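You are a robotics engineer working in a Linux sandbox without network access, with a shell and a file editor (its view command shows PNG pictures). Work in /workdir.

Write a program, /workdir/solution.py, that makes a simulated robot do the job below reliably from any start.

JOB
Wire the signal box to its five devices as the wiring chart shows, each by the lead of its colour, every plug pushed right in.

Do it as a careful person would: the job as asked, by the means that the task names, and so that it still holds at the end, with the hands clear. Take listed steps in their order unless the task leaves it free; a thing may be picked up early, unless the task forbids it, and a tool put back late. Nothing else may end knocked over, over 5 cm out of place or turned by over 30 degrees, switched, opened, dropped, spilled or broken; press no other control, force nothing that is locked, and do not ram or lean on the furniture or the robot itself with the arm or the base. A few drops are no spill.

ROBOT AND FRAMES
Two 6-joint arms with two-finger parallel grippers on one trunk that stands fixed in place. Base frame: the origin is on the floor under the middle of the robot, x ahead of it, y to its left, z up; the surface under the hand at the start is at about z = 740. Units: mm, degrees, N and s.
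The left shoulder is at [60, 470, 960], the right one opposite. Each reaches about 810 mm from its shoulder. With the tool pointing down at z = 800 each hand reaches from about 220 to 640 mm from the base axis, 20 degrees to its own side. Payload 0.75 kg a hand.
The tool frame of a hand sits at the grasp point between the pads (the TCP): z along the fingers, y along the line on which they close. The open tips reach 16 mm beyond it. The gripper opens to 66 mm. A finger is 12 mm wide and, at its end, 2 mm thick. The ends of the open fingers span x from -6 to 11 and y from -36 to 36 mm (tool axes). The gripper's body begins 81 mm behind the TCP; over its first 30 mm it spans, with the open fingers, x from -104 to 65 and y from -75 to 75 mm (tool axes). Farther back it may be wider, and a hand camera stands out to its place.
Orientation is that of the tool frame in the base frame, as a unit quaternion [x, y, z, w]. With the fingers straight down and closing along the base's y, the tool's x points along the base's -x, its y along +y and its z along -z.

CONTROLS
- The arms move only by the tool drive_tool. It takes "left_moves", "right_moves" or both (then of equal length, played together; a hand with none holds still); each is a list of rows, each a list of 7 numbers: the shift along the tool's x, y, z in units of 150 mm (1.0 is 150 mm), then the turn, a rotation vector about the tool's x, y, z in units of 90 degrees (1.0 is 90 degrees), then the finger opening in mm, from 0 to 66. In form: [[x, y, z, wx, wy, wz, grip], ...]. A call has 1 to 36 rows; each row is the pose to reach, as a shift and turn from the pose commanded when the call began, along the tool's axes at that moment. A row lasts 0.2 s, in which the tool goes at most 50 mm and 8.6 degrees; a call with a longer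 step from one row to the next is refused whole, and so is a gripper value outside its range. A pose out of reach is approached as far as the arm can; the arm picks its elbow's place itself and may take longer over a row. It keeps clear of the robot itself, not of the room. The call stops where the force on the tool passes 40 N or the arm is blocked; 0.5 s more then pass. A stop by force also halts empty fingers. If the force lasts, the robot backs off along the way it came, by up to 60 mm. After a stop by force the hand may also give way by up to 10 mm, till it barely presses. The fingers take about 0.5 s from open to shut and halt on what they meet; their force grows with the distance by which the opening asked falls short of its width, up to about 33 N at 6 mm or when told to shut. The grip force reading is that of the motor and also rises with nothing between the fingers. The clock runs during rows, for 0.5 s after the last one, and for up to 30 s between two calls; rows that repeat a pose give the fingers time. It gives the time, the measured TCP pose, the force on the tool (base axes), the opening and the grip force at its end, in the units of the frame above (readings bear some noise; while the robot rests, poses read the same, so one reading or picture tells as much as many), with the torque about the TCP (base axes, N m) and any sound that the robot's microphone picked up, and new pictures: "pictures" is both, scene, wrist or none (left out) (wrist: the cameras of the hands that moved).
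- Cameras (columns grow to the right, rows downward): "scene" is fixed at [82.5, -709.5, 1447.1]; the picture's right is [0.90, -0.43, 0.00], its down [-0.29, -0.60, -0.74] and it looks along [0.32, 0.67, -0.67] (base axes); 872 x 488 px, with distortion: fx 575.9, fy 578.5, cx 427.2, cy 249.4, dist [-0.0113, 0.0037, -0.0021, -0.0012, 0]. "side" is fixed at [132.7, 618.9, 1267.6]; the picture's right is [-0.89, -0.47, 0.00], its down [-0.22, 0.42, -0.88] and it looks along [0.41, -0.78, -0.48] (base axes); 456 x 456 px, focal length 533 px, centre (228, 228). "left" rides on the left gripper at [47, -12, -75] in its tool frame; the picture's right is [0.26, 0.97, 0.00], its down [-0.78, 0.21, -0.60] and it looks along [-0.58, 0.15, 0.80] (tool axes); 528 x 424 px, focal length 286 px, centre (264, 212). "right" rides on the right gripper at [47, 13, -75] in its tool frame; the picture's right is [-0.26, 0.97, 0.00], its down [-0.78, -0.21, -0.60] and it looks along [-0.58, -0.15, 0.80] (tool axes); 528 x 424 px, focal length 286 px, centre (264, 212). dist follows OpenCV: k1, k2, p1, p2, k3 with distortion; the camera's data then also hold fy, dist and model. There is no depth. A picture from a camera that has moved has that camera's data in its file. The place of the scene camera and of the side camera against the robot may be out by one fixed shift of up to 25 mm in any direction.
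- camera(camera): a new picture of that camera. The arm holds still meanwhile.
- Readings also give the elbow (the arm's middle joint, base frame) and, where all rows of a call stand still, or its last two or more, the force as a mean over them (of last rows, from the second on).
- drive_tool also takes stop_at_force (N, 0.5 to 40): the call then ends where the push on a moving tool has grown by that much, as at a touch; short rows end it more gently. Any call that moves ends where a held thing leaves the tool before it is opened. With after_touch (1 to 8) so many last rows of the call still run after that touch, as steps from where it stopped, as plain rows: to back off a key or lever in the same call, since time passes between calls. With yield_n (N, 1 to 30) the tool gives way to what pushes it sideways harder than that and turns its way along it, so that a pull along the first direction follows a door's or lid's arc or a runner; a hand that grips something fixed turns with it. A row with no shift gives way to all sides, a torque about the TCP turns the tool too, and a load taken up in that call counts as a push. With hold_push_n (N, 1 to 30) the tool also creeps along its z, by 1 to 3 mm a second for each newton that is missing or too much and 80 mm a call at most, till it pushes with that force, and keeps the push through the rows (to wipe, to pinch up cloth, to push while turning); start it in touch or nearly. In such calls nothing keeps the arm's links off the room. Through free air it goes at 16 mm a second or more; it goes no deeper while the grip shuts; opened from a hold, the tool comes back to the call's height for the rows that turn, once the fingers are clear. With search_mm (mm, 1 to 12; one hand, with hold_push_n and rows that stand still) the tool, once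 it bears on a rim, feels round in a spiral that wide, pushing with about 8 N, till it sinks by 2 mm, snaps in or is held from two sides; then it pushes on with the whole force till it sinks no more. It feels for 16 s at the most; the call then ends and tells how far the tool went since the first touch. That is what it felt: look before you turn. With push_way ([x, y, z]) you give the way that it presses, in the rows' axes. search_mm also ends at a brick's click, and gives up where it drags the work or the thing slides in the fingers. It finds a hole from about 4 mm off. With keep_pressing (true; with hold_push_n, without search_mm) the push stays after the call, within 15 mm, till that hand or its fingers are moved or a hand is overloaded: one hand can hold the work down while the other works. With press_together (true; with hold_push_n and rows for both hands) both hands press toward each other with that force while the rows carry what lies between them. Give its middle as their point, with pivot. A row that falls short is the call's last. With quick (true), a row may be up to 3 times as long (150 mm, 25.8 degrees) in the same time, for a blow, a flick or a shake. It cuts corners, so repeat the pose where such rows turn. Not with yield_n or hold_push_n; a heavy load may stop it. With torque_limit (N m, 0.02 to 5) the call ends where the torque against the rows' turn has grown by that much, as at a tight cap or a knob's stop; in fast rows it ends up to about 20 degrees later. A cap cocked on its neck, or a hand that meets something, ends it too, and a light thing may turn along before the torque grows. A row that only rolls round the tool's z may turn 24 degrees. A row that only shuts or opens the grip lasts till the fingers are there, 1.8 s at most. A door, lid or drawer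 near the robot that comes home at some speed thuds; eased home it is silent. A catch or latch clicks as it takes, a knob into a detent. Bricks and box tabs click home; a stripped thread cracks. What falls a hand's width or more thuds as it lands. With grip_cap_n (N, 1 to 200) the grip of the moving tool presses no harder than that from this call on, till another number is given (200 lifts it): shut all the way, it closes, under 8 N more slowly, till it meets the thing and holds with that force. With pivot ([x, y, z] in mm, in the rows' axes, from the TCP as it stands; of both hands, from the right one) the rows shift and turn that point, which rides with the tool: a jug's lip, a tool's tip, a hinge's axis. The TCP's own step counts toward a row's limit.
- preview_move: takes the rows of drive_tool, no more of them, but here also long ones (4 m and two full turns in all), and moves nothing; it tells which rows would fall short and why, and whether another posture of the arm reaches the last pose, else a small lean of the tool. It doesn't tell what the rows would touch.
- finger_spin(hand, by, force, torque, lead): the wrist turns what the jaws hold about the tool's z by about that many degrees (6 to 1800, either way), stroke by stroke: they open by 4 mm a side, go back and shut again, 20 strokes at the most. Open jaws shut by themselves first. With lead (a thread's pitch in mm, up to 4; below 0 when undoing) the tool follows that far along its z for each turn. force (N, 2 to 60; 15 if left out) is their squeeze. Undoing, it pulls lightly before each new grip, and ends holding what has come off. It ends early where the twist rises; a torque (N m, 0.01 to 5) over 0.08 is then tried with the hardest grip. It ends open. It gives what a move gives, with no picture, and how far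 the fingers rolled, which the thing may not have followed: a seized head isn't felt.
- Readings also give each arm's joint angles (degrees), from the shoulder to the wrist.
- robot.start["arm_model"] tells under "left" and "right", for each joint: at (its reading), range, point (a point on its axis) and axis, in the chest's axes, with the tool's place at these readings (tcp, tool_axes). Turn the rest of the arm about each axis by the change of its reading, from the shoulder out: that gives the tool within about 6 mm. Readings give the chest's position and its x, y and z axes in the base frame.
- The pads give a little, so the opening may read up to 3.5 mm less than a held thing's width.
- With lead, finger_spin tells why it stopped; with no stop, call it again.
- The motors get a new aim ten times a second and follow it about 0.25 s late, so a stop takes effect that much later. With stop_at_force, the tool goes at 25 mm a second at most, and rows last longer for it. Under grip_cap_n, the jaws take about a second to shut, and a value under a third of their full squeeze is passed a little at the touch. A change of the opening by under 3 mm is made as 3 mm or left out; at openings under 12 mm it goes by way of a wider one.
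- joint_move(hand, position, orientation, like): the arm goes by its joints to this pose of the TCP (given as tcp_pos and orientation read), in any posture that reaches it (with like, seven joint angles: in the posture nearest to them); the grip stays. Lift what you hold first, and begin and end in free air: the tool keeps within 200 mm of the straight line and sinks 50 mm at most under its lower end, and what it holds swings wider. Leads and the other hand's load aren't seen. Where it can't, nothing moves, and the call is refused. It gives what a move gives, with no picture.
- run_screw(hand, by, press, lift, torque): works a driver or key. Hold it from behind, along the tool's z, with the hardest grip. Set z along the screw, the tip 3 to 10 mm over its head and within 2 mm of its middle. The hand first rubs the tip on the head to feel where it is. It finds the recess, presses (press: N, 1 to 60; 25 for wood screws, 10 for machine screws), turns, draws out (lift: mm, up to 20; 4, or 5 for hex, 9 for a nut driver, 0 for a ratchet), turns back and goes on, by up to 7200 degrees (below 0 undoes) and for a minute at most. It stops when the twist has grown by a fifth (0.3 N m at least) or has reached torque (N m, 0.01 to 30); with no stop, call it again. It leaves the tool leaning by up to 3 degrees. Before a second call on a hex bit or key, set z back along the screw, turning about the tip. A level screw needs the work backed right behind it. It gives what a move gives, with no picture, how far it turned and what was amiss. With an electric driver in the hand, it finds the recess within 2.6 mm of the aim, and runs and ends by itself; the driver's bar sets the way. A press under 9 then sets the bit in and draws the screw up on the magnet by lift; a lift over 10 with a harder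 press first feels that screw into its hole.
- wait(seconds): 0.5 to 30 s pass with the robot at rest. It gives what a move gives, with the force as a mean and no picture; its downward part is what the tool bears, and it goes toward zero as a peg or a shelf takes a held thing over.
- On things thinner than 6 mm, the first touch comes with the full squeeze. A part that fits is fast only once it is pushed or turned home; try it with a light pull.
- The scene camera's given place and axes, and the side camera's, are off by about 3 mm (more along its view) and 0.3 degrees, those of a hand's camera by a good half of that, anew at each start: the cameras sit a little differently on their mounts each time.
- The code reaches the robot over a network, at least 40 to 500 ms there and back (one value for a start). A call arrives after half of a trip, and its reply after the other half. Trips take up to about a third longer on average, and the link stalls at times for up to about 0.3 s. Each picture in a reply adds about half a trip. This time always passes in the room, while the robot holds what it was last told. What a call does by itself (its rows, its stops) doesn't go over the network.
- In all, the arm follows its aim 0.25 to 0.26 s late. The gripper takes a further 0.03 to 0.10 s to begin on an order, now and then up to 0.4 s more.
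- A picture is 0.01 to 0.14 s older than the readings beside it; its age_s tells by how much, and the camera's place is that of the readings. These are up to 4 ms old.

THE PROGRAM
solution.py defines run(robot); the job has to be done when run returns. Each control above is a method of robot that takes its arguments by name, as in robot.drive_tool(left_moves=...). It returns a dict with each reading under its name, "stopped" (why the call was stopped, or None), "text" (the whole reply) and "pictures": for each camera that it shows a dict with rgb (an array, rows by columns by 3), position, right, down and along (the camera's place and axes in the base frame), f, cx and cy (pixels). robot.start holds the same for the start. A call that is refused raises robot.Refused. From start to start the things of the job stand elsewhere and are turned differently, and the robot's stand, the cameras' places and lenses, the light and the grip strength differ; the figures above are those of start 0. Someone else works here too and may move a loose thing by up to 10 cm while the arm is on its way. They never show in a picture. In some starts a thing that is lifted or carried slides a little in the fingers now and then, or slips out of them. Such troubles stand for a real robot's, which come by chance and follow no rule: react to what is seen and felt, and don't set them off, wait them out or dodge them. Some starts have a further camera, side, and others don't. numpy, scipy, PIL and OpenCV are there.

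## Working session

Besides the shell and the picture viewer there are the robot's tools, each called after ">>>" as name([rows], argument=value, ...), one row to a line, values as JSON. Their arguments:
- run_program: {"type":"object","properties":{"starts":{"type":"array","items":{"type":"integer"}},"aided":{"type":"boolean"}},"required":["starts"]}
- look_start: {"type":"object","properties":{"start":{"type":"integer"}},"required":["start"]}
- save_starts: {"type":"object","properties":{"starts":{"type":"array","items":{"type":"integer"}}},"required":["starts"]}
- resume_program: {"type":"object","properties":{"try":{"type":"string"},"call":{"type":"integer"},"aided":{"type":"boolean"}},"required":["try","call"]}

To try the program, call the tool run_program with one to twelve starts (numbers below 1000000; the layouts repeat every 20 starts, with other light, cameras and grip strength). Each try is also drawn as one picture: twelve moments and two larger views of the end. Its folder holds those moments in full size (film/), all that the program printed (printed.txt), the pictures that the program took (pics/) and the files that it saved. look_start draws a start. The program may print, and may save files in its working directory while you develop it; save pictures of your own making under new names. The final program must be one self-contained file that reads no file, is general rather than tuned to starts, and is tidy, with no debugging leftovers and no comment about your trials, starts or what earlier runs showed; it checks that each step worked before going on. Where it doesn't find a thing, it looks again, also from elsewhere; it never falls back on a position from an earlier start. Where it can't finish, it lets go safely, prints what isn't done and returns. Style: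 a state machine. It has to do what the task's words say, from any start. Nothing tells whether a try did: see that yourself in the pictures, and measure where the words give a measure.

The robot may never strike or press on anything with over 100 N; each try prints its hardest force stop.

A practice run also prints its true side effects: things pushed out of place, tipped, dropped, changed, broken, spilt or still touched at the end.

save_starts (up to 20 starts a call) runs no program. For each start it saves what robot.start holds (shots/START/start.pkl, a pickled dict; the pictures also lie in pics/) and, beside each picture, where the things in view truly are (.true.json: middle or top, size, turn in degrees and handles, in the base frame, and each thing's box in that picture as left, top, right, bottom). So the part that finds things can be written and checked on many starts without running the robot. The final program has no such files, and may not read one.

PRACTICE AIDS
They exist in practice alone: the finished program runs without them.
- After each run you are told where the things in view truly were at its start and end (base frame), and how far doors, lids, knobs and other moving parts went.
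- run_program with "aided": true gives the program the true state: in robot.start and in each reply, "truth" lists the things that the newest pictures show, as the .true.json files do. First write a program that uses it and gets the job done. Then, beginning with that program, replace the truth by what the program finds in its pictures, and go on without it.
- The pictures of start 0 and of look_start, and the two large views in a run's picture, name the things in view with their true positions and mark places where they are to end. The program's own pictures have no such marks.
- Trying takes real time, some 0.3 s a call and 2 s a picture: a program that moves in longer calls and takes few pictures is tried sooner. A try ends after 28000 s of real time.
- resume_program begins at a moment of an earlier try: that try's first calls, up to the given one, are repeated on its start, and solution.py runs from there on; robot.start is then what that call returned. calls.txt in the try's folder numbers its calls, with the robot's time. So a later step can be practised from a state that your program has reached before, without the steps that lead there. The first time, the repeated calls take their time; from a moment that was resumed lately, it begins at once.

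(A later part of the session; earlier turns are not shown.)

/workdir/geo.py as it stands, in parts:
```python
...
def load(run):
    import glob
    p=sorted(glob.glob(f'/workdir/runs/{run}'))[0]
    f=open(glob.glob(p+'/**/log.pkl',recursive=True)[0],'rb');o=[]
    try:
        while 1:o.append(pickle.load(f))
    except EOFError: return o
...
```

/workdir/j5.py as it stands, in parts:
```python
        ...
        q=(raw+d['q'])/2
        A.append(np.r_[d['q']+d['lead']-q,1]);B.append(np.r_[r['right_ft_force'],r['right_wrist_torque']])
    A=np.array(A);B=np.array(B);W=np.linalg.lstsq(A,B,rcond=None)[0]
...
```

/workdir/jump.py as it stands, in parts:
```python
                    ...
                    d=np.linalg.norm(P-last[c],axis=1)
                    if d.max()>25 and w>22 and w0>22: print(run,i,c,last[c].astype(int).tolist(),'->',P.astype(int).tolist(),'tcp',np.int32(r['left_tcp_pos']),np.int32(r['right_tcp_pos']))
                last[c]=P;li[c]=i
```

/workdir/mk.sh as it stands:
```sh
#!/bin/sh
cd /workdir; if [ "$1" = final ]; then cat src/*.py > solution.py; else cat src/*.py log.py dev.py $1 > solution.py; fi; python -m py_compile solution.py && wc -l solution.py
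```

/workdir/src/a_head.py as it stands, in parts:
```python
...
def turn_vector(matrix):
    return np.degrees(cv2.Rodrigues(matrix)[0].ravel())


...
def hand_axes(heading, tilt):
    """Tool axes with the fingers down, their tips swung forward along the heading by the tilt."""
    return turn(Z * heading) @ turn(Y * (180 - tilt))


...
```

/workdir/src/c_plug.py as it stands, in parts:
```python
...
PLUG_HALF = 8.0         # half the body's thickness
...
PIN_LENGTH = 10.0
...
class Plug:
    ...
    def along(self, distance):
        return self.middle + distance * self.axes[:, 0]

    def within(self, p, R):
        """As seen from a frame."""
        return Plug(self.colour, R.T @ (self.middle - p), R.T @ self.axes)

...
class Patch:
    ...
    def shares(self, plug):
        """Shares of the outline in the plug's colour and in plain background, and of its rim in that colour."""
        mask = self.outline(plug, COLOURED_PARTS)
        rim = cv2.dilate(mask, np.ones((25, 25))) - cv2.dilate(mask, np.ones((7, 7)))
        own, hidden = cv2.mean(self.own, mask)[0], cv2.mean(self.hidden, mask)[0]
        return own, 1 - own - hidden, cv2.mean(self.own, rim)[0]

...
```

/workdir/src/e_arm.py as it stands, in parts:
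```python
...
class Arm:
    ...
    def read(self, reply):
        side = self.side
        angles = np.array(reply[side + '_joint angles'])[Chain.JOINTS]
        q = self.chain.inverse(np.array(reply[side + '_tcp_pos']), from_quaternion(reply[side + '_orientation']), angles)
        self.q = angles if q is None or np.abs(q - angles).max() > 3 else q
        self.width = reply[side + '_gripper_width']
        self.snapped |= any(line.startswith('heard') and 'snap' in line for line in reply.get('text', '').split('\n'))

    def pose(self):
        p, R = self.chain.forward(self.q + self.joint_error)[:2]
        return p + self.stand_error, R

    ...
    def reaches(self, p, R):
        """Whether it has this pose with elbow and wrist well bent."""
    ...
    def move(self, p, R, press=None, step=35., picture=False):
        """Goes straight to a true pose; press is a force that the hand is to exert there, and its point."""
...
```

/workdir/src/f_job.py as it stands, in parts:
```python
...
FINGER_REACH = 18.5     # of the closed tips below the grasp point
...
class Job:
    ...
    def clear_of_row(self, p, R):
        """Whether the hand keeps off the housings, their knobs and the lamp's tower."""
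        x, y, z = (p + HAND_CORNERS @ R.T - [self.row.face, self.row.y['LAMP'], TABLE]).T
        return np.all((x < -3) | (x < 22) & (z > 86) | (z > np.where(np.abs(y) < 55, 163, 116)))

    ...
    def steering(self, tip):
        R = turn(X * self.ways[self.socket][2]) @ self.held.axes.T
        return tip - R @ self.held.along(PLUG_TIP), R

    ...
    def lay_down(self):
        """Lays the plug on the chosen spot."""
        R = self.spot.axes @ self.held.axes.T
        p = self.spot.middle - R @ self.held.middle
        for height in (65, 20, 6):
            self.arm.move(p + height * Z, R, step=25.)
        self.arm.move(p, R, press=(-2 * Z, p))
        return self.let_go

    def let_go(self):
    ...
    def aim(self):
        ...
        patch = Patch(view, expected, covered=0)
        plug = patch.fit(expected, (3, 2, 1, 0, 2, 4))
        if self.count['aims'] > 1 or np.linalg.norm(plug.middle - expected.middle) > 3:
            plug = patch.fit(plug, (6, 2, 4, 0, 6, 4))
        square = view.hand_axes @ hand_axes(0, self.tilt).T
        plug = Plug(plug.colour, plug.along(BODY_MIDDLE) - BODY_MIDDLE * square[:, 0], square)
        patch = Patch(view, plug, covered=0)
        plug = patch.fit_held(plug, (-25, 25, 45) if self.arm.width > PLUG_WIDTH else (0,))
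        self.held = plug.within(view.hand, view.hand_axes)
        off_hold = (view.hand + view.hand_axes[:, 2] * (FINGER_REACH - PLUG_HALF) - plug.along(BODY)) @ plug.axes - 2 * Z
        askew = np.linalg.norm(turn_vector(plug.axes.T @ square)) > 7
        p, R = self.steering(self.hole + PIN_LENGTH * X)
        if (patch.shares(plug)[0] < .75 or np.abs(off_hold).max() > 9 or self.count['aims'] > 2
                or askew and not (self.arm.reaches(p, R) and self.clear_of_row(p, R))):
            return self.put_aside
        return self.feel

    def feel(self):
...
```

View /workdir/v/z.png

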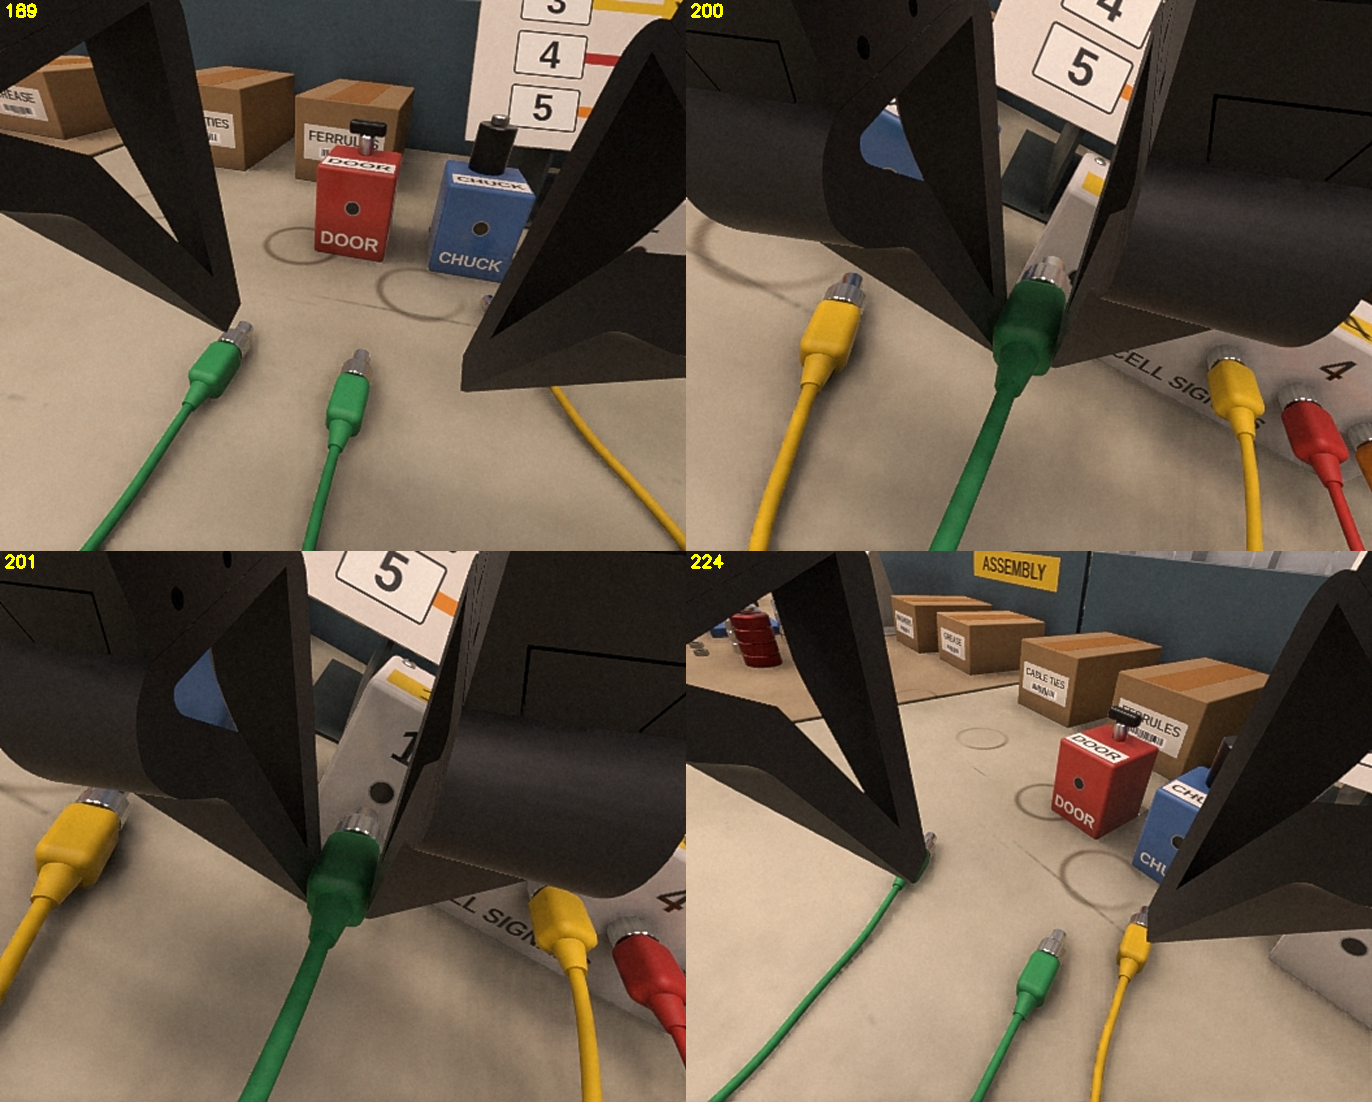

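```bash
cd /workdir; python - <<'E'
from geo import *
import glob,collections
L=load('019_start31')
for i in range(206,216):
    r=L[i][2]; print(i, r['left_tcp_pos'], r['left_ft_force'], [l for l in r['text'].split('\n') if 'heard' in l or 'sound' in l], (r['stopped'] or '')[:300])
L=load('019_start29')
for i in range(258,266):
    r=L[i][2]; print(i, r['right_tcp_pos'], r['right_ft_force'], [l for l in r['text'].split('\n') if 'heard' in l or 'sound' in l], (r['stopped'] or '')[:50])
import re
C=collections.Counter()
for d in sorted(glob.glob('runs/01[89]*')):
    for x in load(d.split('/')[1]):
        for l in x[2].get('text','').split('\n'):
            if 'heard' in l: C[re.sub(r'[-\d.]+','#',l)]+=1
for k,v in C.most_common(): print(v,k)
E
grep -h "push .*snap False" runs/01[6-9]*/states.txt | wc -l;  grep -h "push .*snap True" runs/01[6-9]*/states.txt | wc -l; grep -A2 "push .*snap False" runs/01[6-9]*/states.txt | cut -c1-150
```

```text
206 [514.9, -28.5, 793.5] [-5.5, 1.1, -0.2] [] 
207 [517.2, -28.4, 793.3] [-20.8, 8.9, -1.5] [] 
208 [518.5, -29.0, 793.0] [-27.3, 11.4, 0.7] [] 
209 [518.8, -28.4, 794.4] [-12.2, -9.8, -1.5] [] 
210 [519.0, -28.5, 794.6] [-28.5, 7.8, 4.5] [] 
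211 [519.3, -28.4, 795.2] [-14.0, -10.7, -0.9] [] 
212 [518.7, -27.8, 796.1] [-9.6, 11.5, -4.2] [] stopped in row 3 (left hand): the force on the tool passed its limit at 40 N (the readings are from after the stop); the commanded pose is now the measured one
213 [517.5, -25.4, 796.6] [-10.5, 9.7, -3.6] [] stopped in row 4 (left hand): the force on the tool passed its limit at 40 N (the readings are from after the stop); the commanded pose is now the measured one
214 [517.1, -25.7, 796.9] [-6.8, 5.7, -7.7] [] 
215 [476.7, -22.8, 792.7] [9.9, -11.5, -2.9] [] 
258 [512.5, -124.5, 795.9] [-10.3, -4.4, 0.3] [] 
259 [516.1, -124.2, 795.8] [-19.7, -7.0, 0.2] [] 
260 [516.7, -124.2, 796.9] [-21.7, -5.8, -8.6] [] 
261 [516.9, -124.3, 797.0] [-12.6, 5.3, -7.0] [] 
262 [517.0, -124.4, 797.1] [-21.5, 0.3, -7.9] [] 
263 [519.5, -124.3, 796.8] [-26.8, -2.3, 0.2] [] 
264 [520.8, -124.0, 796.5] [-1.4, -1.6, 4.1] ['heard: snap'] stopped in row 3 (right hand): the force on the to
265 [520.6, -124.3, 796.6] [8.5, 7.4, -0.3] [] 
136 heard: snap
146
139
runs/018_start10/states.txt: 28 r feel      5c  0.0s > push  tip [ 4.4  0.3 -0.4] F [-10.8  -2.7   1.1] snap False
runs/018_start10/states.txt- 31 r push      3c  0.0s > release  tip [ 12.6   0.2   0.1] F [-25.1  -3.3  -1. ] snap True
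runs/018_start10/states.txt-      gap LAMP -1.6
--
runs/018_start10/states.txt: 53 r feel      5c  0.0s > push  tip [ 4.5  0.4 -0.4] F [-13.7  -7.    0.7] snap False
runs/018_start10/states.txt- 56 r push      3c  0.0s > release  tip [12.8  0.1 -0.6] F [-23.   -7.   -1.3] snap True
runs/018_start10/states.txt-      gap 2 -1.5
--
runs/018_start10/states.txt: 83 r feel      6c  0.0s > push  tip [ 6.5  1.   0.4] F [-11.6  -1.1  -0.2] snap False
runs/018_start10/states.txt- 87 r push      4c  0.0s > release  tip [ 11.4   0.6   0.9] F [-11.    4.7  -3.3] snap True
runs/018_start10/states.txt-      gap 5 0.0
--
runs/018_start10/states.txt:130 r feel      6c  0.0s > push  tip [ 6.9 -0.5 -0. ] F [-18.6  -7.6   1.5] snap False
runs/018_start10/states.txt-133 r push      3c  0.0s > release  tip [12.3 -0.5 -0.4] F [-32.5 -11.5   4.1] snap True
runs/018_start10/states.txt-      gap 3 -1.5
--
runs/018_start10/states.txt:159 l feel      6c  0.0s > push  tip [ 6.   0.1 -0.6] F [-16.3   6.8  -3.4] snap False
runs/018_start10/states.txt-162 l push      3c  0.0s > release  tip [12.6  0.2 -0.5] F [  1.5 -19.5  -5.6] snap True
runs/018_start10/states.txt-      gap 1 -1.1
--
runs/018_start10/states.txt:188 l feel      6c  0.0s > push  tip [ 6.1  0.5 -1. ] F [-10.9   2.5  -2.1] snap False
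runs/018_start10/states.txt-191 l push      3c  0.0s > release  tip [12.2  0.5 -1. ] F [-18.6   3.5  -3.2] snap True
runs/018_start10/states.txt-      gap CHUCK -1.3
--
runs/018_start10/states.txt:214 r feel      5c  0.0s > push  tip [ 4.4  0.3 -0.2] F [-8.  -0.9  1.5] snap False
runs/018_start10/states.txt-216 r push      2c  0.0s > release  tip [10.6 -0.2 -0.3] F [-15.9  -3.1  -0.1] snap True
runs/018_start10/states.txt-      gap AIR -0.3
--
runs/018_start10/states.txt:238 r feel      5c  0.0s > push  tip [ 4.9  0.8 -0.1] F [-10.   -3.6  -0.4] snap False
runs/018_start10/states.txt-241 r push      3c  0.0s > release  tip [13.5  0.3 -0.2] F [-23.8  -4.9  -0.1] snap True
runs/018_start10/states.txt-      gap 4 -1.4
--
runs/018_start10/states.txt:264 r feel      6c  0.0s > push  tip [ 6.2 -0.  -0.3] F [-14.2   0.1  -2.5] snap False
runs/018_start10/states.txt-266 r push      2c  0.0s > release  tip [12.3 -0.  -0.7] F [-19.9   1.5  -0.9] snap True
runs/018_start10/states.txt-      gap STOP -1.8
--
runs/018_start10/states.txt:308 l feel      6c  0.1s > push  tip [ 6.3  0.5 -0.3] F [-17.    5.8   1.5] snap False
runs/018_start10/states.txt-310 l push      2c  0.0s > release  tip [ 10.6   0.3   0.1] F [-15.2   3.2  -1.5] snap True
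runs/018_start10/states.txt-      gap DOOR -0.7
--
runs/018_start18/states.txt: 27 r feel      6c  0.0s > push  tip [ 5.1  0.6  0. ] F [-14.8  -0.7   1. ] snap False
runs/018_start18/states.txt- 29 r push      2c  0.0s > release  tip [ 10.4   0.7   0.3] F [-16.5  -0.4  -2.5] snap True
runs/018_start18/states.txt-      gap AIR -0.2
--
runs/018_start18/states.txt: 52 r feel      6c  0.0s > push  tip [ 5.6  0.  -0.3] F [-14.4  -2.5  -2.5] snap False
runs/018_start18/states.txt- 54 r push      2c  0.0s > release  tip [11.2 -0.4 -0.5] F [-16.4  -1.5  -2.3] snap True
runs/018_start18/states.txt-      gap LAMP -1.0
--
runs/018_start18/states.txt:101 r feel     30c  0.2s > push  tip [ 7.1  0.9 -0. ] F [-15.4  -3.6   1.9] snap False
runs/018_start18/states.txt-103 r push      2c  0.0s > release  tip [ 12.    0.8   0.1] F [-21.6  -5.1  -1.1] snap True
runs/018_start18/states.txt-      gap 4 -1.1
--
runs/018_start18/states.txt:127 r feel      6c  0.0s > push  tip [ 5.9 -0.5 -0.3] F [-13.7  -1.9  -2.2] snap False
runs/018_start18/states.txt-130 r push      3c  0.0s > release  tip [12.1 -0.5 -0.6] F [-29.6  -1.7  -0.5] snap True
runs/018_start18/states.txt-      gap STOP -1.0
--
runs/018_start18/states.txt:160 r feel     12c  0.1s > push  tip [ 4.7 -0.4  1.3] F [-14.   -2.9 -10.9] snap False
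runs/018_start18/states.txt-163 r push      3c  0.0s > release  tip [12.  -0.7  1.7] F [-22.7  -3.3  -1.8] snap True
runs/018_start18/states.txt-      gap 5 -1.3
--
runs/018_start18/states.txt:185 r feel      5c  0.0s > push  tip [ 4.4 -0.3 -0.2] F [-13.2  -6.8   0.5] snap False
runs/018_start18/states.txt-187 r push      2c  0.0s > release  tip [11.2 -0.2 -0.3] F [-16.6  -3.   -1.3] snap True
runs/018_start18/states.txt-      gap 3 -0.4
--
runs/018_start18/states.txt:211 l feel      6c  0.0s > push  tip [ 7.2  0.2 -0. ] F [-20.3  11.2   0.1] snap False
runs/018_start18/states.txt-213 l push      2c  0.0s > release  tip [13.   0.1 -0.4] F [-8.8 -6.6  1.7] snap True
runs/018_start18/states.txt-      gap 1 -1.5
--
runs/018_start18/states.txt:237 l feel      6c  0.0s > push  tip [ 7.1  0.2 -0.9] F [-19.4   9.3   0.5] snap False
runs/018_start18/states.txt-240 l push      3c  0.0s > release  tip [12.6  0.6 -0.8] F [-24.6   9.3  -1. ] snap True
runs/018_start18/states.txt-      gap CHUCK -1.3
--
runs/018_start18/states.txt:284 l feel      5c  0.0s > push  tip [ 6.6  0.8  0.3] F [-7.7  5.3  0.5] snap False
runs/018_start18/states.txt-287 l push      3c  0.0s > release  tip [16.9  0.9 -0.1] F [-23.8   5.3   1. ] snap True
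runs/018_start18/states.txt-      gap DOOR -1.5
--
runs/018_start18/states.txt:331 r feel      6c  0.1s > push  tip [ 5.8  1.4  0.1] F [-10.7  -1.4  -1.2] snap False
runs/018_start18/states.txt-333 r push      2c  0.0s > release  tip [ 11.2   1.2   0.1] F [-16.8  -5.2  -2.2] snap True
runs/018_start18/states.txt-      gap 2 -0.2
--
runs/018_start19/states.txt: 31 r feel      6c  0.0s > push  tip [ 6.1 -0.  -0.1] F [-17.2  -2.9   0.3] snap False
runs/018_start19/states.txt- 33 r push      2c  0.0s > release  tip [11.4  0.1 -0.1] F [-20.2  -1.6   0.3] snap True
runs/018_start19/states.txt-      gap LAMP -0.6
--
runs/018_start19/states.txt: 62 r feel     12c  0.1s > push  tip [ 5.6  0.9 -0.6] F [-15.5  -6.9   0. ] snap False
runs/018_start19/states.txt- 64 r push      2c  0.0s > release  tip [10.1  0.5 -0.6] F [-18.6  -5.1  -1.3] snap True
runs/018_start19/states.txt-      gap 2 1.0
--
runs/018_start19/states.txt: 81 r push      6c  0.0s > release  tip [ 10.9   0.2   0.5] F [-30.8  -2.    5.6] snap False
runs/018_start19/states.txt-      gap 2 -0.7
runs/018_start19/states.txt- 85 r release   4c  0.2s > choose  
--
runs/018_start19/states.txt:110 r feel     12c  0.1s > push  tip [ 6.3 -0.2 -1.1] F [-16.1  -5.5   0.9] snap False
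runs/018_start19/states.txt-113 r push      3c  0.0s > release  tip [12.3 -0.2 -1.1] F [-28.1  -6.2  -0.1] snap True
runs/018_start19/states.txt-      gap 4 -0.4
--
runs/018_start19/states.txt:137 r feel      6c  0.0s > push  tip [ 6.1 -0.   0.1] F [-14.6  -0.7   0.2] snap False
runs/018_start19/states.txt-140 r push      3c  0.0s > release  tip [12.1  0.  -0.4] F [-27.9  -2.    1.6] snap True
runs/018_start19/states.txt-      gap STOP -1.1
--
runs/018_start19/states.txt:318 r feel      5c  0.0s > push  tip [ 4.6  0.4  0.2] F [-9.9 -2.4  1.2] snap False
runs/018_start19/states.txt-321 r push      3c  0.0s > release  tip [13.1  0.4 -0.1] F [-24.3  -5.4  -1.5] snap True
runs/018_start19/states.txt-      gap 5 -1.9
--
runs/018_start19/states.txt:364 r feel     24c  0.2s > push  tip [ 6.8  0.3 -0.2] F [-20.6 -11.9  -0.6] snap False
runs/018_start19/states.txt-369 r push      5c  0.0s > release  tip [ 12.5   0.6   0.9] F [ 5.9  8.   5. ] snap True
runs/018_start19/states.txt-      gap 1 -1.9
--
runs/018_start19/states.txt:430 l feel      6c  0.0s > push  tip [ 6.5  0.3 -0.3] F [-17.8   5.7  -0.5] snap False
runs/018_start19/states.txt-432 l push      2c  0.0s > release  tip [10.2  0.3 -0.2] F [-15.9   3.3  -2.7] snap True
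runs/018_start19/states.txt-      gap DOOR -0.1
--
runs/018_start19/states.txt:458 r feel      6c  0.0s > push  tip [ 6.3 -0.1  0. ] F [-16.6  -5.2   0.6] snap False
runs/018_start19/states.txt-460 r push      2c  0.0s > release  tip [11.5 -0.1  0.1] F [-18.7  -6.4  -2. ] snap True
runs/018_start19/states.txt-      gap 3 -1.0
--
runs/018_start19/states.txt:484 l feel      5c  0.0s > push  tip [ 4.8  0.9 -0.6] F [-12.1   9.5   0.4] snap False
runs/018_start19/states.txt-488 l push      4c  0.0s > release  tip [13.7 -0.1 -1.2] F [-26.    6.2  -2.9] snap True
runs/018_start19/states.txt-      gap CHUCK -1.8
--
runs/018_start19/states.txt:512 r feel      6c  0.0s > push  tip [ 5.4  1.2 -0.5] F [-12.9  -2.7  -3.1] snap False
runs/018_start19/states.txt-514 r push      2c  0.0s > release  tip [10.9  1.6 -0.4] F [-17.7  -4.6  -3.7] snap True
runs/018_start19/states.txt-      gap AIR -0.5
--
runs/018_start6/states.txt: 28 r feel      6c  0.0s > push  tip [ 6.9  0.  -0.4] F [-17.1  -2.9   1.3] snap False
runs/018_start6/states.txt- 31 r push      3c  0.0s > release  tip [12.1 -0.3 -0.3] F [-19.3  -0.8  -3.3] snap True
runs/018_start6/states.txt-      gap AIR -1.7
--
runs/018_start6/states.txt: 53 r feel      5c  0.0s > push  tip [ 4.9 -0.2 -0.4] F [-12.2  -1.4  -0.1] snap False
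runs/018_start6/states.txt- 56 r push      3c  0.0s > release  tip [13.1 -0.1 -0.5] F [-25.9  -1.2  -2.6] snap True
runs/018_start6/states.txt-      gap LAMP -1.6
--
runs/018_start6/states.txt:116 r feel     42c  0.3s > push  tip [ 6.2 -0.2 -0.5] F [-14.6  -2.2  -1. ] snap False
runs/018_start6/states.txt-118 r push      2c  0.0s > release  tip [12.1  0.1 -0.6] F [-21.3  -2.4  -0.8] snap True
runs/018_start6/states.txt-      gap 5 -0.9
--
runs/018_start6/states.txt:160 r feel      5c  0.0s > push  tip [ 4.7 -0.  -0.3] F [-12.1  -5.4  -1.3] snap False
runs/018_start6/states.txt-163 r push      3c  0.0s > release  tip [13.5  0.1 -0.7] F [-22.5  -4.4  -2.3] snap True
runs/018_start6/states.txt-      gap 3 -0.7
--
runs/018_start6/states.txt:187 l feel      6c  0.0s > push  tip [ 6.8  0.4 -0.6] F [-17.6   7.6  -1.7] snap False
runs/018_start6/states.txt-190 l push      3c  0.0s > release  tip [13.7  0.3 -1.1] F [-19.9   0.5   2.6] snap True
runs/018_start6/states.txt-      gap 1 -1.5
--
runs/018_start6/states.txt:213 l feel      6c  0.0s > push  tip [ 6.4 -0.1 -0.3] F [-14.3   6.5  -1.3] snap False
runs/018_start6/states.txt-215 l push      2c  0.0s > release  tip [11.9 -0.1 -0.4] F [-17.4   5.1  -1.7] snap True
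runs/018_start6/states.txt-      gap DOOR -1.0
--
runs/018_start6/states.txt:237 l feel      5c  0.0s > push  tip [ 4.7  1.  -1. ] F [-9.5  5.3 -0.1] snap False
runs/018_start6/states.txt-240 l push      3c  0.0s > release  tip [12.9  1.5 -0.9] F [-27.2  10.5  -1.1] snap True
runs/018_start6/states.txt-      gap CHUCK -2.0
--
runs/018_start6/states.txt:298 r feel      6c  0.0s > push  tip [ 6.6  1.1 -0.4] F [-14.9   2.5  -2.8] snap False
runs/018_start6/states.txt-300 r push      2c  0.0s > release  tip [12.1  1.  -0.8] F [-18.3   2.   -4.3] snap True
runs/018_start6/states.txt-      gap STOP -1.0
--
runs/018_start6/states.txt:335 r feel     18c  0.1s > push  tip [ 5.7  0.5  0.4] F [-14.7  -6.2  -1.7] snap False
runs/018_start6/states.txt-338 r push      3c  0.0s > release  tip [ 12.8   0.5   0.4] F [-21.6  -4.5  -3.4] snap True
runs/018_start6/states.txt-      gap 2 -1.3
--
runs/018_start6/states.txt:364 r feel      6c  0.1s > push  tip [ 7.  -0.2 -1.1] F [-13.8  -5.   -3. ] snap False
runs/018_start6/states.txt-369 r push      5c  0.0s > release  tip [13.6 -0.2 -0.3] F [-30.1  -6.5  -1.1] snap True
runs/018_start6/states.txt-      gap 4 -1.9
--
runs/018_start8/states.txt: 29 r feel      6c  0.0s > push  tip [ 6.3 -0.1 -0.4] F [-16.   -4.8  -2. ] snap False
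runs/018_start8/states.txt- 31 r push      2c  0.0s > release  tip [11.  -0.5 -0.4] F [-18.7  -2.9  -1.9] snap True
runs/018_start8/states.txt-      gap 4 -0.0
--
runs/018_start8/states.txt: 54 r feel      6c  0.0s > push  tip [ 6.7  1.  -0.2] F [-19.9  -3.    0.6] snap False
runs/018_start8/states.txt- 56 r push      2c  0.0s > release  tip [11.6  1.5 -0.2] F [-22.4  -3.7   0.4] snap True
runs/018_start8/states.txt-      gap AIR -0.6
--
runs/018_start8/states.txt: 79 r feel      6c  0.0s > push  tip [ 5.9 -0.4 -0.4] F [-13.3  -0.2  -1.1] snap False
runs/018_start8/states.txt- 81 r push      2c  0.0s > release  tip [12.1 -0.2 -0.3] F [-16.7  -1.4  -1.4] snap True
runs/018_start8/states.txt-      gap LAMP -1.0
--
runs/018_start8/states.txt:104 r feel      6c  0.0s > push  tip [ 6.7 -0.2 -0.8] F [-16.7  -5.   -1.1] snap False
runs/018_start8/states.txt-107 r push      3c  0.0s > release  tip [12.3 -0.1 -0.6] F [-25.9  -5.4  -1.1] snap True
runs/018_start8/states.txt-      gap 5 -1.1
--
runs/018_start8/states.txt:149 r feel      6c  0.0s > push  tip [ 5.4  0.1 -0.1] F [-14.8  -3.1  -2.3] snap False
runs/018_start8/states.txt-152 r push      3c  0.0s > release  tip [12.4 -0.1 -0.5] F [-24.6  -4.1  -0.9] snap True
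runs/018_start8/states.txt-      gap 3 -1.1
--
runs/018_start8/states.txt:175 r feel      6c  0.0s > push  tip [ 6.2 -0.7 -0.7] F [-15.7  -6.1  -2.1] snap False
runs/018_start8/states.txt-178 r push      3c  0.0s > release  tip [13.  -0.4 -0.8] F [-26.1  -7.1  -2.8] snap True
runs/018_start8/states.txt-      gap 1 -1.4
--
runs/018_start8/states.txt:240 r feel      6c  0.0s > push  tip [ 6.7  0.1 -0.3] F [-16.6  -0.4  -0.6] snap False
runs/018_start8/states.txt-242 r push      2c  0.0s > release  tip [12.1  0.1 -0.3] F [-17.7  -0.6  -1.4] snap True
runs/018_start8/states.txt-      gap STOP -1.1
--
runs/018_start8/states.txt:284 l feel      6c  0.0s > push  tip [ 7.   0.6 -0.1] F [-13.9   3.2   0.2] snap False
runs/018_start8/states.txt-286 l push      2c  0.0s > release  tip [11.7  0.6 -0.2] F [-16.3   2.3  -1.4] snap True
runs/018_start8/states.txt-      gap DOOR -1.0
--
runs/018_start8/states.txt:310 r feel      5c  0.0s > push  tip [ 5.6 -2.6 -0.9] F [-4.6  1.4  2.9] snap False
< truncated lines 219-383 >
...] F [-31.5  -2.    4.1] snap True
runs/019_start24/states.txt-      gap LAMP -0.8
--
runs/019_start24/states.txt:156 r feel      7c  0.0s > push  tip [ 6.1 -0.  -0.4] F [-14.6  -2.1   0.3] snap False
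runs/019_start24/states.txt-159 r push      3c  0.0s > release  tip [11.7 -0.5 -0.7] F [-29.5  -6.1   1.4] snap True
runs/019_start24/states.txt-      gap 4 -0.4
--
runs/019_start24/states.txt:182 r feel      6c  0.0s > push  tip [ 4.7  0.3 -0. ] F [-11.2  -0.9  -1.9] snap False
runs/019_start24/states.txt-186 r push      4c  0.0s > release  tip [11.7  0.3 -0.1] F [-25.8  -5.    3.3] snap True
runs/019_start24/states.txt-      gap 3 -1.1
--
runs/019_start24/states.txt:210 l feel      6c  0.0s > push  tip [ 5.1  0.5  0.1] F [-16.8   5.7  -0.5] snap False
runs/019_start24/states.txt-214 l push      4c  0.0s > release  tip [12.   0.1 -0.6] F [-30.4  10.8   0.3] snap True
runs/019_start24/states.txt-      gap 1 -1.0
--
runs/019_start24/states.txt:237 l feel      6c  0.0s > push  tip [ 6.   0.8  0. ] F [-13.1   6.3  -1.8] snap False
runs/019_start24/states.txt-242 l push      5c  0.0s > release  tip [13.   0.5 -1. ] F [-34.5  14.9   2.2] snap True
runs/019_start24/states.txt-      gap CHUCK -1.9
--
runs/019_start24/states.txt:265 l feel      5c  0.0s > push  tip [ 4.8  0.4 -0.9] F [-13.1   6.2   0.5] snap False
runs/019_start24/states.txt-269 l push      4c  0.0s > release  tip [13.3  0.1 -1.5] F [-30.1   7.5   3.4] snap True
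runs/019_start24/states.txt-      gap DOOR -1.5
--
runs/019_start24/states.txt:325 r feel     37c  0.3s > push  tip [ 6.3  1.4 -0.4] F [-17.9  -7.8   2.5] snap False
runs/019_start24/states.txt-330 r push      5c  0.0s > release  tip [ 11.9   0.9   0.1] F [-28.4  -9.3   4.5] snap True
runs/019_start24/states.txt-      gap 2 -1.6
--
runs/019_start25/states.txt: 37 r feel      7c  0.0s > push  tip [ 5.4  0.4 -0.5] F [-15.8  -2.9  -1.4] snap False
runs/019_start25/states.txt- 40 r push      3c  0.0s > release  tip [11.1  0.5 -0.6] F [-31.9  -6.2   3.3] snap True
runs/019_start25/states.txt-      gap AIR -0.4
--
runs/019_start25/states.txt: 81 r feel      6c  0.0s > push  tip [ 5.7  0.4  0.2] F [-15.5  -5.5  -1.2] snap False
runs/019_start25/states.txt- 84 r push      3c  0.0s > release  tip [ 11.9   0.4   0.3] F [-28.6  -9.2   0.8] snap True
runs/019_start25/states.txt-      gap 2 -1.5
--
runs/019_start25/states.txt:107 r feel      6c  0.0s > push  tip [ 5.9  0.1 -0.6] F [-17.5  -5.9  -1.2] snap False
runs/019_start25/states.txt-111 r push      4c  0.0s > release  tip [ 11.8   0.    0.3] F [-30.4  -8.5   0.4] snap True
runs/019_start25/states.txt-      gap 4 -1.2
--
runs/019_start25/states.txt:135 r feel      6c  0.0s > push  tip [ 7.  -0.1 -0.4] F [-19.1  -0.5   0.5] snap False
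runs/019_start25/states.txt-138 r push      3c  0.0s > release  tip [12.3 -0.4 -1. ] F [-36.5   0.1   5.1] snap True
runs/019_start25/states.txt-      gap STOP -0.9
--
runs/019_start25/states.txt:179 l feel      5c  0.0s > push  tip [ 4.4  0.1  0.2] F [-10.1   4.4   2.1] snap False
runs/019_start25/states.txt-182 l push      3c  0.0s > release  tip [11.   0.8 -0.1] F [-31.8  10.    4.2] snap True
runs/019_start25/states.txt-      gap DOOR -1.9
--
runs/019_start27/states.txt: 27 r feel      5c  0.0s > push  tip [ 4.8  0.2  0.5] F [-11.7  -5.3   0.2] snap False
runs/019_start27/states.txt- 31 r push      4c  0.0s > release  tip [ 10.9   0.7   0.3] F [-28.   -6.    0.9] snap True
runs/019_start27/states.txt-      gap 4 -0.2
--
runs/019_start27/states.txt: 54 r feel      6c  0.0s > push  tip [ 5.4  1.2 -0.5] F [-15.1  -2.7  -1.5] snap False
runs/019_start27/states.txt- 57 r push      3c  0.0s > release  tip [11.2  1.1 -0.5] F [-28.5  -5.5   1.5] snap True
runs/019_start27/states.txt-      gap AIR -0.4
--
runs/019_start27/states.txt: 80 r feel      6c  0.0s > push  tip [ 6.6  0.9 -0.2] F [-14.5  -0.5  -0.3] snap False
runs/019_start27/states.txt- 83 r push      3c  0.0s > release  tip [12.5  0.9 -0.4] F [-29.7  -3.    1.9] snap True
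runs/019_start27/states.txt-      gap LAMP -1.2
--
runs/019_start27/states.txt:126 r feel      6c  0.0s > push  tip [ 5.2  1.1  0.2] F [-13.1  -2.6  -0.5] snap False
runs/019_start27/states.txt-130 r push      4c  0.0s > release  tip [11.3  1.3 -0. ] F [-21.2  -2.8  -8.2] snap True
runs/019_start27/states.txt-      gap 2 -1.3
--
runs/019_start27/states.txt:153 r feel      6c  0.0s > push  tip [ 6.3  0.1 -0.4] F [-16.9  -0.2   0.6] snap False
runs/019_start27/states.txt-156 r push      3c  0.0s > release  tip [11.8  0.3 -0.8] F [-30.6  -0.3   2.1] snap True
runs/019_start27/states.txt-      gap STOP -1.0
--
runs/019_start27/states.txt:179 r feel      6c  0.0s > push  tip [ 6.2  0.6 -0.4] F [-16.8  -1.8  -0.7] snap False
runs/019_start27/states.txt-182 r push      3c  0.0s > release  tip [11.8  0.7 -0.6] F [-29.9  -7.5   2.4] snap True
runs/019_start27/states.txt-      gap 5 -0.7
--
runs/019_start27/states.txt:205 r feel      6c  0.0s > push  tip [ 5.8  0.4 -0.3] F [-16.4  -4.4  -1.4] snap False
runs/019_start27/states.txt-208 r push      3c  0.0s > release  tip [11.7  0.7 -0.2] F [-29.4  -6.5   0.9] snap True
runs/019_start27/states.txt-      gap 3 -0.6
--
runs/019_start27/states.txt:231 l feel      5c 31.7s > push  tip [ 5.1  0.9 -1. ] F [-15.4  11.6   0.7] snap False
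runs/019_start27/states.txt-235 l push      4c  0.0s > release  tip [13.7  0.6 -1.2] F [-30.5  14.1   2. ] snap True
runs/019_start27/states.txt-      gap 1 -1.3
--
runs/019_start27/states.txt:258 l feel      6c  0.1s > push  tip [ 5.8  0.3 -0.3] F [-14.7   6.3   0.7] snap False
runs/019_start27/states.txt-262 l push      4c  0.0s > release  tip [11.9  0.1 -0.5] F [-28.5   7.9   2.5] snap True
runs/019_start27/states.txt-      gap DOOR -1.4
--
runs/019_start27/states.txt:284 l feel      5c  0.0s > push  tip [ 5.   1.1 -1.3] F [-12.1   9.8  -0.4] snap False
runs/019_start27/states.txt-288 l push      4c  0.0s > release  tip [14.3  0.7 -1.9] F [-26.6   7.5   2. ] snap True
runs/019_start27/states.txt-      gap CHUCK -1.5
--
runs/019_start29/states.txt: 52 r feel      6c  0.0s > push  tip [ 6.4  0.1  0.1] F [-12.5  -1.9  -2.6] snap False
runs/019_start29/states.txt- 56 r push      4c  0.0s > release  tip [13.3  0.1 -0.4] F [-26.5  -4.5   1.1] snap True
runs/019_start29/states.txt-      gap 4 -1.7
--
runs/019_start29/states.txt: 98 l feel      6c  0.0s > push  tip [ 7.3  0.4 -0.7] F [-14.4   5.9  -0.3] snap False
runs/019_start29/states.txt-103 l push      5c  0.0s > release  tip [13.   0.7 -0.1] F [-34.2  14.3   2.8] snap True
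runs/019_start29/states.txt-      gap CHUCK -0.9
--
runs/019_start29/states.txt:126 l feel      6c  0.0s > push  tip [ 6.4  0.1 -0.5] F [-16.6   6.2   0.2] snap False
runs/019_start29/states.txt-129 l push      3c  0.0s > release  tip [12.1  0.  -0.6] F [-30.1   9.7   3.6] snap True
runs/019_start29/states.txt-      gap DOOR -1.5
--
runs/019_start29/states.txt:152 r feel      5c  0.0s > push  tip [ 4.5  0.4  0.1] F [-12.7  -2.1   0.8] snap False
runs/019_start29/states.txt-155 r push      3c  0.0s > release  tip [12.5  0.4 -0.4] F [-29.8  -4.2   2.4] snap True
runs/019_start29/states.txt-      gap AIR -1.4
--
runs/019_start29/states.txt:177 r feel      5c  0.0s > push  tip [ 4.9  0.4 -0.2] F [-7.9  0.1  0.4] snap False
runs/019_start29/states.txt-182 r push      5c  0.0s > release  tip [14.2  0.5 -1.2] F [-23.7  -0.5  -9.3] snap True
runs/019_start29/states.txt-      gap STOP -1.5
--
runs/019_start29/states.txt:205 r feel      6c  0.0s > push  tip [ 6.4 -0.1 -0.4] F [-13.8  -0.9   0.3] snap False
runs/019_start29/states.txt-208 r push      3c  0.0s > release  tip [12.2  0.1 -0.5] F [-27.9  -3.1   0.7] snap True
runs/019_start29/states.txt-      gap LAMP -1.3
--
runs/019_start29/states.txt:232 r feel      6c  0.0s > push  tip [ 5.3 -0.  -0.3] F [-12.1  -1.8  -1.2] snap False
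runs/019_start29/states.txt-235 r push      3c  0.0s > release  tip [12.4  0.3 -0.3] F [-27.4  -5.8   1.2] snap True
runs/019_start29/states.txt-      gap 5 -0.9
--
runs/019_start29/states.txt:258 r feel      5c  0.1s > push  tip [ 4.5 -0.1 -0.4] F [-10.3  -4.4   0.3] snap False
runs/019_start29/states.txt-264 r push      6c  0.1s > release  tip [ 12.8   0.1   0.2] F [-1.4 -1.6  4.1] snap True
runs/019_start29/states.txt-      gap 3 -1.7
--
runs/019_start29/states.txt:309 r feel      6c  0.1s > push  tip [ 7.3 -0.4  0.4] F [-18.   -8.6  -0.3] snap False
runs/019_start29/states.txt-313 r push      4c  0.0s > release  tip [13.3 -0.  -0.2] F [-31.9 -13.4   2.7] snap True
runs/019_start29/states.txt-      gap 1 -2.0
--
runs/019_start29/states.txt:338 r feel      6c  0.1s > push  tip [ 7.5  0.6  0.5] F [-16.6  -7.4  -0.4] snap False
runs/019_start29/states.txt-342 r push      4c  0.0s > release  tip [ 13.2   0.9   0.1] F [-31.1 -11.   -0.4] snap True
runs/019_start29/states.txt-      gap 2 -2.1
--
runs/019_start31/states.txt: 46 r feel      6c  0.0s > push  tip [ 6.2 -0.   0.1] F [-15.8  -4.9   0. ] snap False
runs/019_start31/states.txt- 49 r push      3c  0.0s > release  tip [11.9 -0.4 -0.2] F [-25.2  -3.4   4.7] snap True
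runs/019_start31/states.txt-      gap 4 -1.6
--
runs/019_start31/states.txt: 72 r feel      6c  0.0s > push  tip [ 6.1  0.2  0.1] F [-15.3  -1.2  -0.3] snap False
runs/019_start31/states.txt- 75 r push      3c  0.0s > release  tip [ 11.9   0.3   0.1] F [-29.8  -3.5   1.9] snap True
runs/019_start31/states.txt-      gap AIR -1.2
--
runs/019_start31/states.txt: 97 r feel      5c  0.0s > push  tip [ 5.3 -0.  -0.3] F [-10.7   0.    0.1] snap False
runs/019_start31/states.txt-100 r push      3c  0.0s > release  tip [12.1  0.1 -0.3] F [-29.9  -2.4   1.6] snap True
runs/019_start31/states.txt-      gap LAMP -1.3
--
runs/019_start31/states.txt:126 r feel      6c  0.0s > push  tip [ 6.9  0.3 -0.1] F [-17.2  -0.1   0.9] snap False
runs/019_start31/states.txt-129 r push      3c  0.0s > release  tip [12.4  0.2 -0.6] F [-34.4  -1.4   5.4] snap True
runs/019_start31/states.txt-      gap STOP -1.0
--
runs/019_start31/states.txt:152 r feel      6c  0.0s > push  tip [ 6.4 -0.1 -0.1] F [-15.4  -2.6   0.6] snap False
runs/019_start31/states.txt-155 r push      3c  0.0s > release  tip [12.1 -0.6  0.1] F [-28.6  -5.5   1.8] snap True
runs/019_start31/states.txt-      gap 5 -1.4
--
runs/019_start31/states.txt:179 r feel      7c  0.0s > push  tip [ 6.6 -0.3 -0.4] F [-13.7  -3.3  -0.5] snap False
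runs/019_start31/states.txt-183 r push      4c  0.0s > release  tip [12.4 -0.9 -0. ] F [-27.3  -8.    0.5] snap True
runs/019_start31/states.txt-      gap 3 -1.0
--
runs/019_start31/states.txt:206 l feel      5c  0.0s > push  tip [ 6.4  0.4 -0.3] F [-5.5  1.1 -0.2] snap False
runs/019_start31/states.txt:212 l push      6c  0.0s > aim  tip [ 10.5   1.1   2.1] F [-9.6 11.5 -4.2] snap False
runs/019_start31/states.txt-213 aim TROUBLE Trouble('the left arm was stopped in row 4 (left hand): the force on the tool passed its limit at 40 N (th
runs/019_start31/states.txt-214 l recover   1c  0.0s > put_aside  
--
runs/019_start31/states.txt:243 r feel      5c  0.0s > push  tip [ 4.6 -0.1  0.3] F [-14.8 -10.6   0.6] snap False
runs/019_start31/states.txt-246 r push      3c  0.0s > release  tip [12.9 -0.7 -0.4] F [-31.1 -14.7   1.1] snap True
runs/019_start31/states.txt-      gap 1 -1.5
--
runs/019_start31/states.txt:270 l feel      6c  0.1s > push  tip [ 6.4  0.1 -0.4] F [-15.2   4.7  -1.8] snap False
runs/019_start31/states.txt-274 l push      4c  0.0s > release  tip [12.8  0.5 -0.3] F [-26.6   6.8  -1.3] snap True
runs/019_start31/states.txt-      gap DOOR -1.1
--
runs/019_start31/states.txt:296 l feel      5c  0.0s > push  tip [ 5.4  0.1 -0.3] F [-13.1   9.2   0.3] snap False
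runs/019_start31/states.txt-300 l push      4c  0.0s > release  tip [14.6 -0.6 -0.6] F [-32.1  10.7   0.9] snap True
runs/019_start31/states.txt-      gap CHUCK -2.5
--
runs/019_start31/states.txt:344 r feel      6c  0.1s > push  tip [ 6.4  0.4  0. ] F [-14.5  -5.8  -1.4] snap False
runs/019_start31/states.txt-348 r push      4c  0.0s > release  tip [13.2 -0.   0.4] F [-30.6 -12.    1.8] snap True
runs/019_start31/states.txt-      gap 2 -1.2
--
runs/019_start32/states.txt: 64 r feel      6c  0.0s > push  tip [ 5.3 -0.7 -0.6] F [-16.   -6.9   0.2] snap False
runs/019_start32/states.txt- 68 r push      4c  0.0s > release  tip [10.8 -0.7 -0.3] F [-12.2   8.1  -2.6] snap True
runs/019_start32/states.txt-      gap 2 -0.8
--
runs/019_start32/states.txt: 91 r feel      6c  0.0s > push  tip [ 5.7  0.1 -0.1] F [-19.4  -3.7   4.4] snap False
runs/019_start32/states.txt- 93 r push      2c  0.0s > release  tip [10.2 -0.5 -0.1] F [-32.9  -3.1   5.5] snap True
runs/019_start32/states.txt-      gap LAMP -0.5
--
runs/019_start32/states.txt:116 r feel      6c  0.0s > push  tip [ 4.7  0.1 -0.9] F [-13.5  -1.8  -3.2] snap False
runs/019_start32/states.txt-120 r push      4c  0.0s > release  tip [11.7 -0.2 -0.8] F [-30.9  -6.8   2.5] snap True
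runs/019_start32/states.txt-      gap 4 -0.9
--
runs/019_start32/states.txt:144 r feel      6c  0.0s > push  tip [ 5.   0.1  0.1] F [-14.5  -0.8  -0.8] snap False
runs/019_start32/states.txt-147 r push      3c  0.0s > release  tip [11.4 -0.3 -0.3] F [-33.9  -0.7   6.6] snap True
runs/019_start32/states.txt-      gap STOP -0.7
--
runs/019_start32/states.txt:170 r feel      6c  0.0s > push  tip [ 6.2  0.1 -0.1] F [-16.8  -0.7   0.9] snap False
runs/019_start32/states.txt-173 r push      3c  0.0s > release  tip [11.7 -0.3  0.3] F [-29.4  -3.9   3.2] snap True
runs/019_start32/states.txt-      gap AIR -0.7
--
runs/019_start32/states.txt:217 r feel      6c  1.1s > push  tip [ 4.6  0.6  0.1] F [-15.4  -4.    0.9] snap False
runs/019_start32/states.txt-220 r push      3c 36.9s > release  tip [ 10.3   0.1   0.3] F [-27.   -6.5   2.4] snap True
runs/019_start32/states.txt-      gap 5 -0.0
--
runs/019_start32/states.txt:243 r feel      6c  0.1s > push  tip [ 5.1  0.5 -0.2] F [-13.1  -2.9  -1.7] snap False
runs/019_start32/states.txt-247 r push      4c  0.0s > release  tip [11.8  0.3 -0.1] F [-28.7  -7.5   2.3] snap True
runs/019_start32/states.txt-      gap 3 -1.0
--
runs/019_start32/states.txt:272 l feel      7c  0.1s > push  tip [ 7.1 -0.9 -0.6] F [-16.9   7.1  -2.4] snap False
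runs/019_start32/states.txt-276 l push      4c  0.0s > release  tip [14.1 -1.5 -0.9] F [-30.4  13.8   1.1] snap True
runs/019_start32/states.txt-      gap 1 -1.9
--
runs/019_start32/states.txt:299 l feel      6c  0.0s > push  tip [ 5.5  1.1 -0.3] F [-12.7   3.3  -0.6] snap False
runs/019_start32/states.txt-303 l push      4c  0.0s > release  tip [11.5  0.6 -0.4] F [-31.8  11.5   3.1] snap True
runs/019_start32/states.txt-      gap DOOR -1.1
--
runs/019_start32/states.txt:327 l feel      5c  0.0s > push  tip [ 4.7  0.3 -0.5] F [-11.    7.5   0.6] snap False
runs/019_start32/states.txt-331 l push      4c  0.0s > release  tip [13.2  0.3 -0.8] F [-24.5   6.5  -0.5] snap True
runs/019_start32/states.txt-      gap CHUCK -1.8
```

```bash
cd /workdir; python - <<'E'
p='src/f_job.py'; s=open(p).read()
a="""        self.arm.move(p, R, press=(-2 * Z, p))
        return self.let_go
"""
b="""        if self.arm.pose()[0][2] < p[2] + 12:       # else it already rests on another plug
            self.arm.move(p, R, press=(-2 * Z, p))
        return self.let_go
"""
assert a in s; s=s.replace(a,b)
a="""        self.held = plug.within(view.hand, view.hand_axes)
        off_hold = (view.hand + view.hand_axes[:, 2] * (FINGER_REACH - PLUG_HALF) - plug.along(BODY)) @ plug.axes - 2 * Z
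        askew = np.linalg.norm(turn_vector(plug.axes.T @ square)) > 7
        p, R = self.steering(self.hole + PIN_LENGTH * X)
        if (patch.shares(plug)[0] < .75 or np.abs(off_hold).max() > 9 or self.count['aims'] > 2
                or askew and not (self.arm.reaches(p, R) and self.clear_of_row(p, R))):
            return self.put_aside
        return self.feel
"""
b="""        off_hold = (view.hand + view.hand_axes[:, 2] * (FINGER_REACH - PLUG_HALF) - plug.along(BODY)) @ plug.axes - 2 * Z
        if patch.shares(plug)[0] < .75 or np.abs(off_hold).max() > 9 or self.count['aims'] > 2:
            return self.put_aside
        self.held = plug.within(view.hand, view.hand_axes)
        askew = np.linalg.norm(turn_vector(plug.axes.T @ square)) > 7
        p, R = self.steering(self.hole + PIN_LENGTH * X)
        return self.put_aside if askew and not (self.arm.reaches(p, R) and self.clear_of_row(p, R)) else self.feel
"""
assert a in s; s=s.replace(a,b)
open(p,'w').write(s)
E
./mk.sh; rm -f runs/00*/log.pkl.tmp
```

```text
1478 solution.py
```

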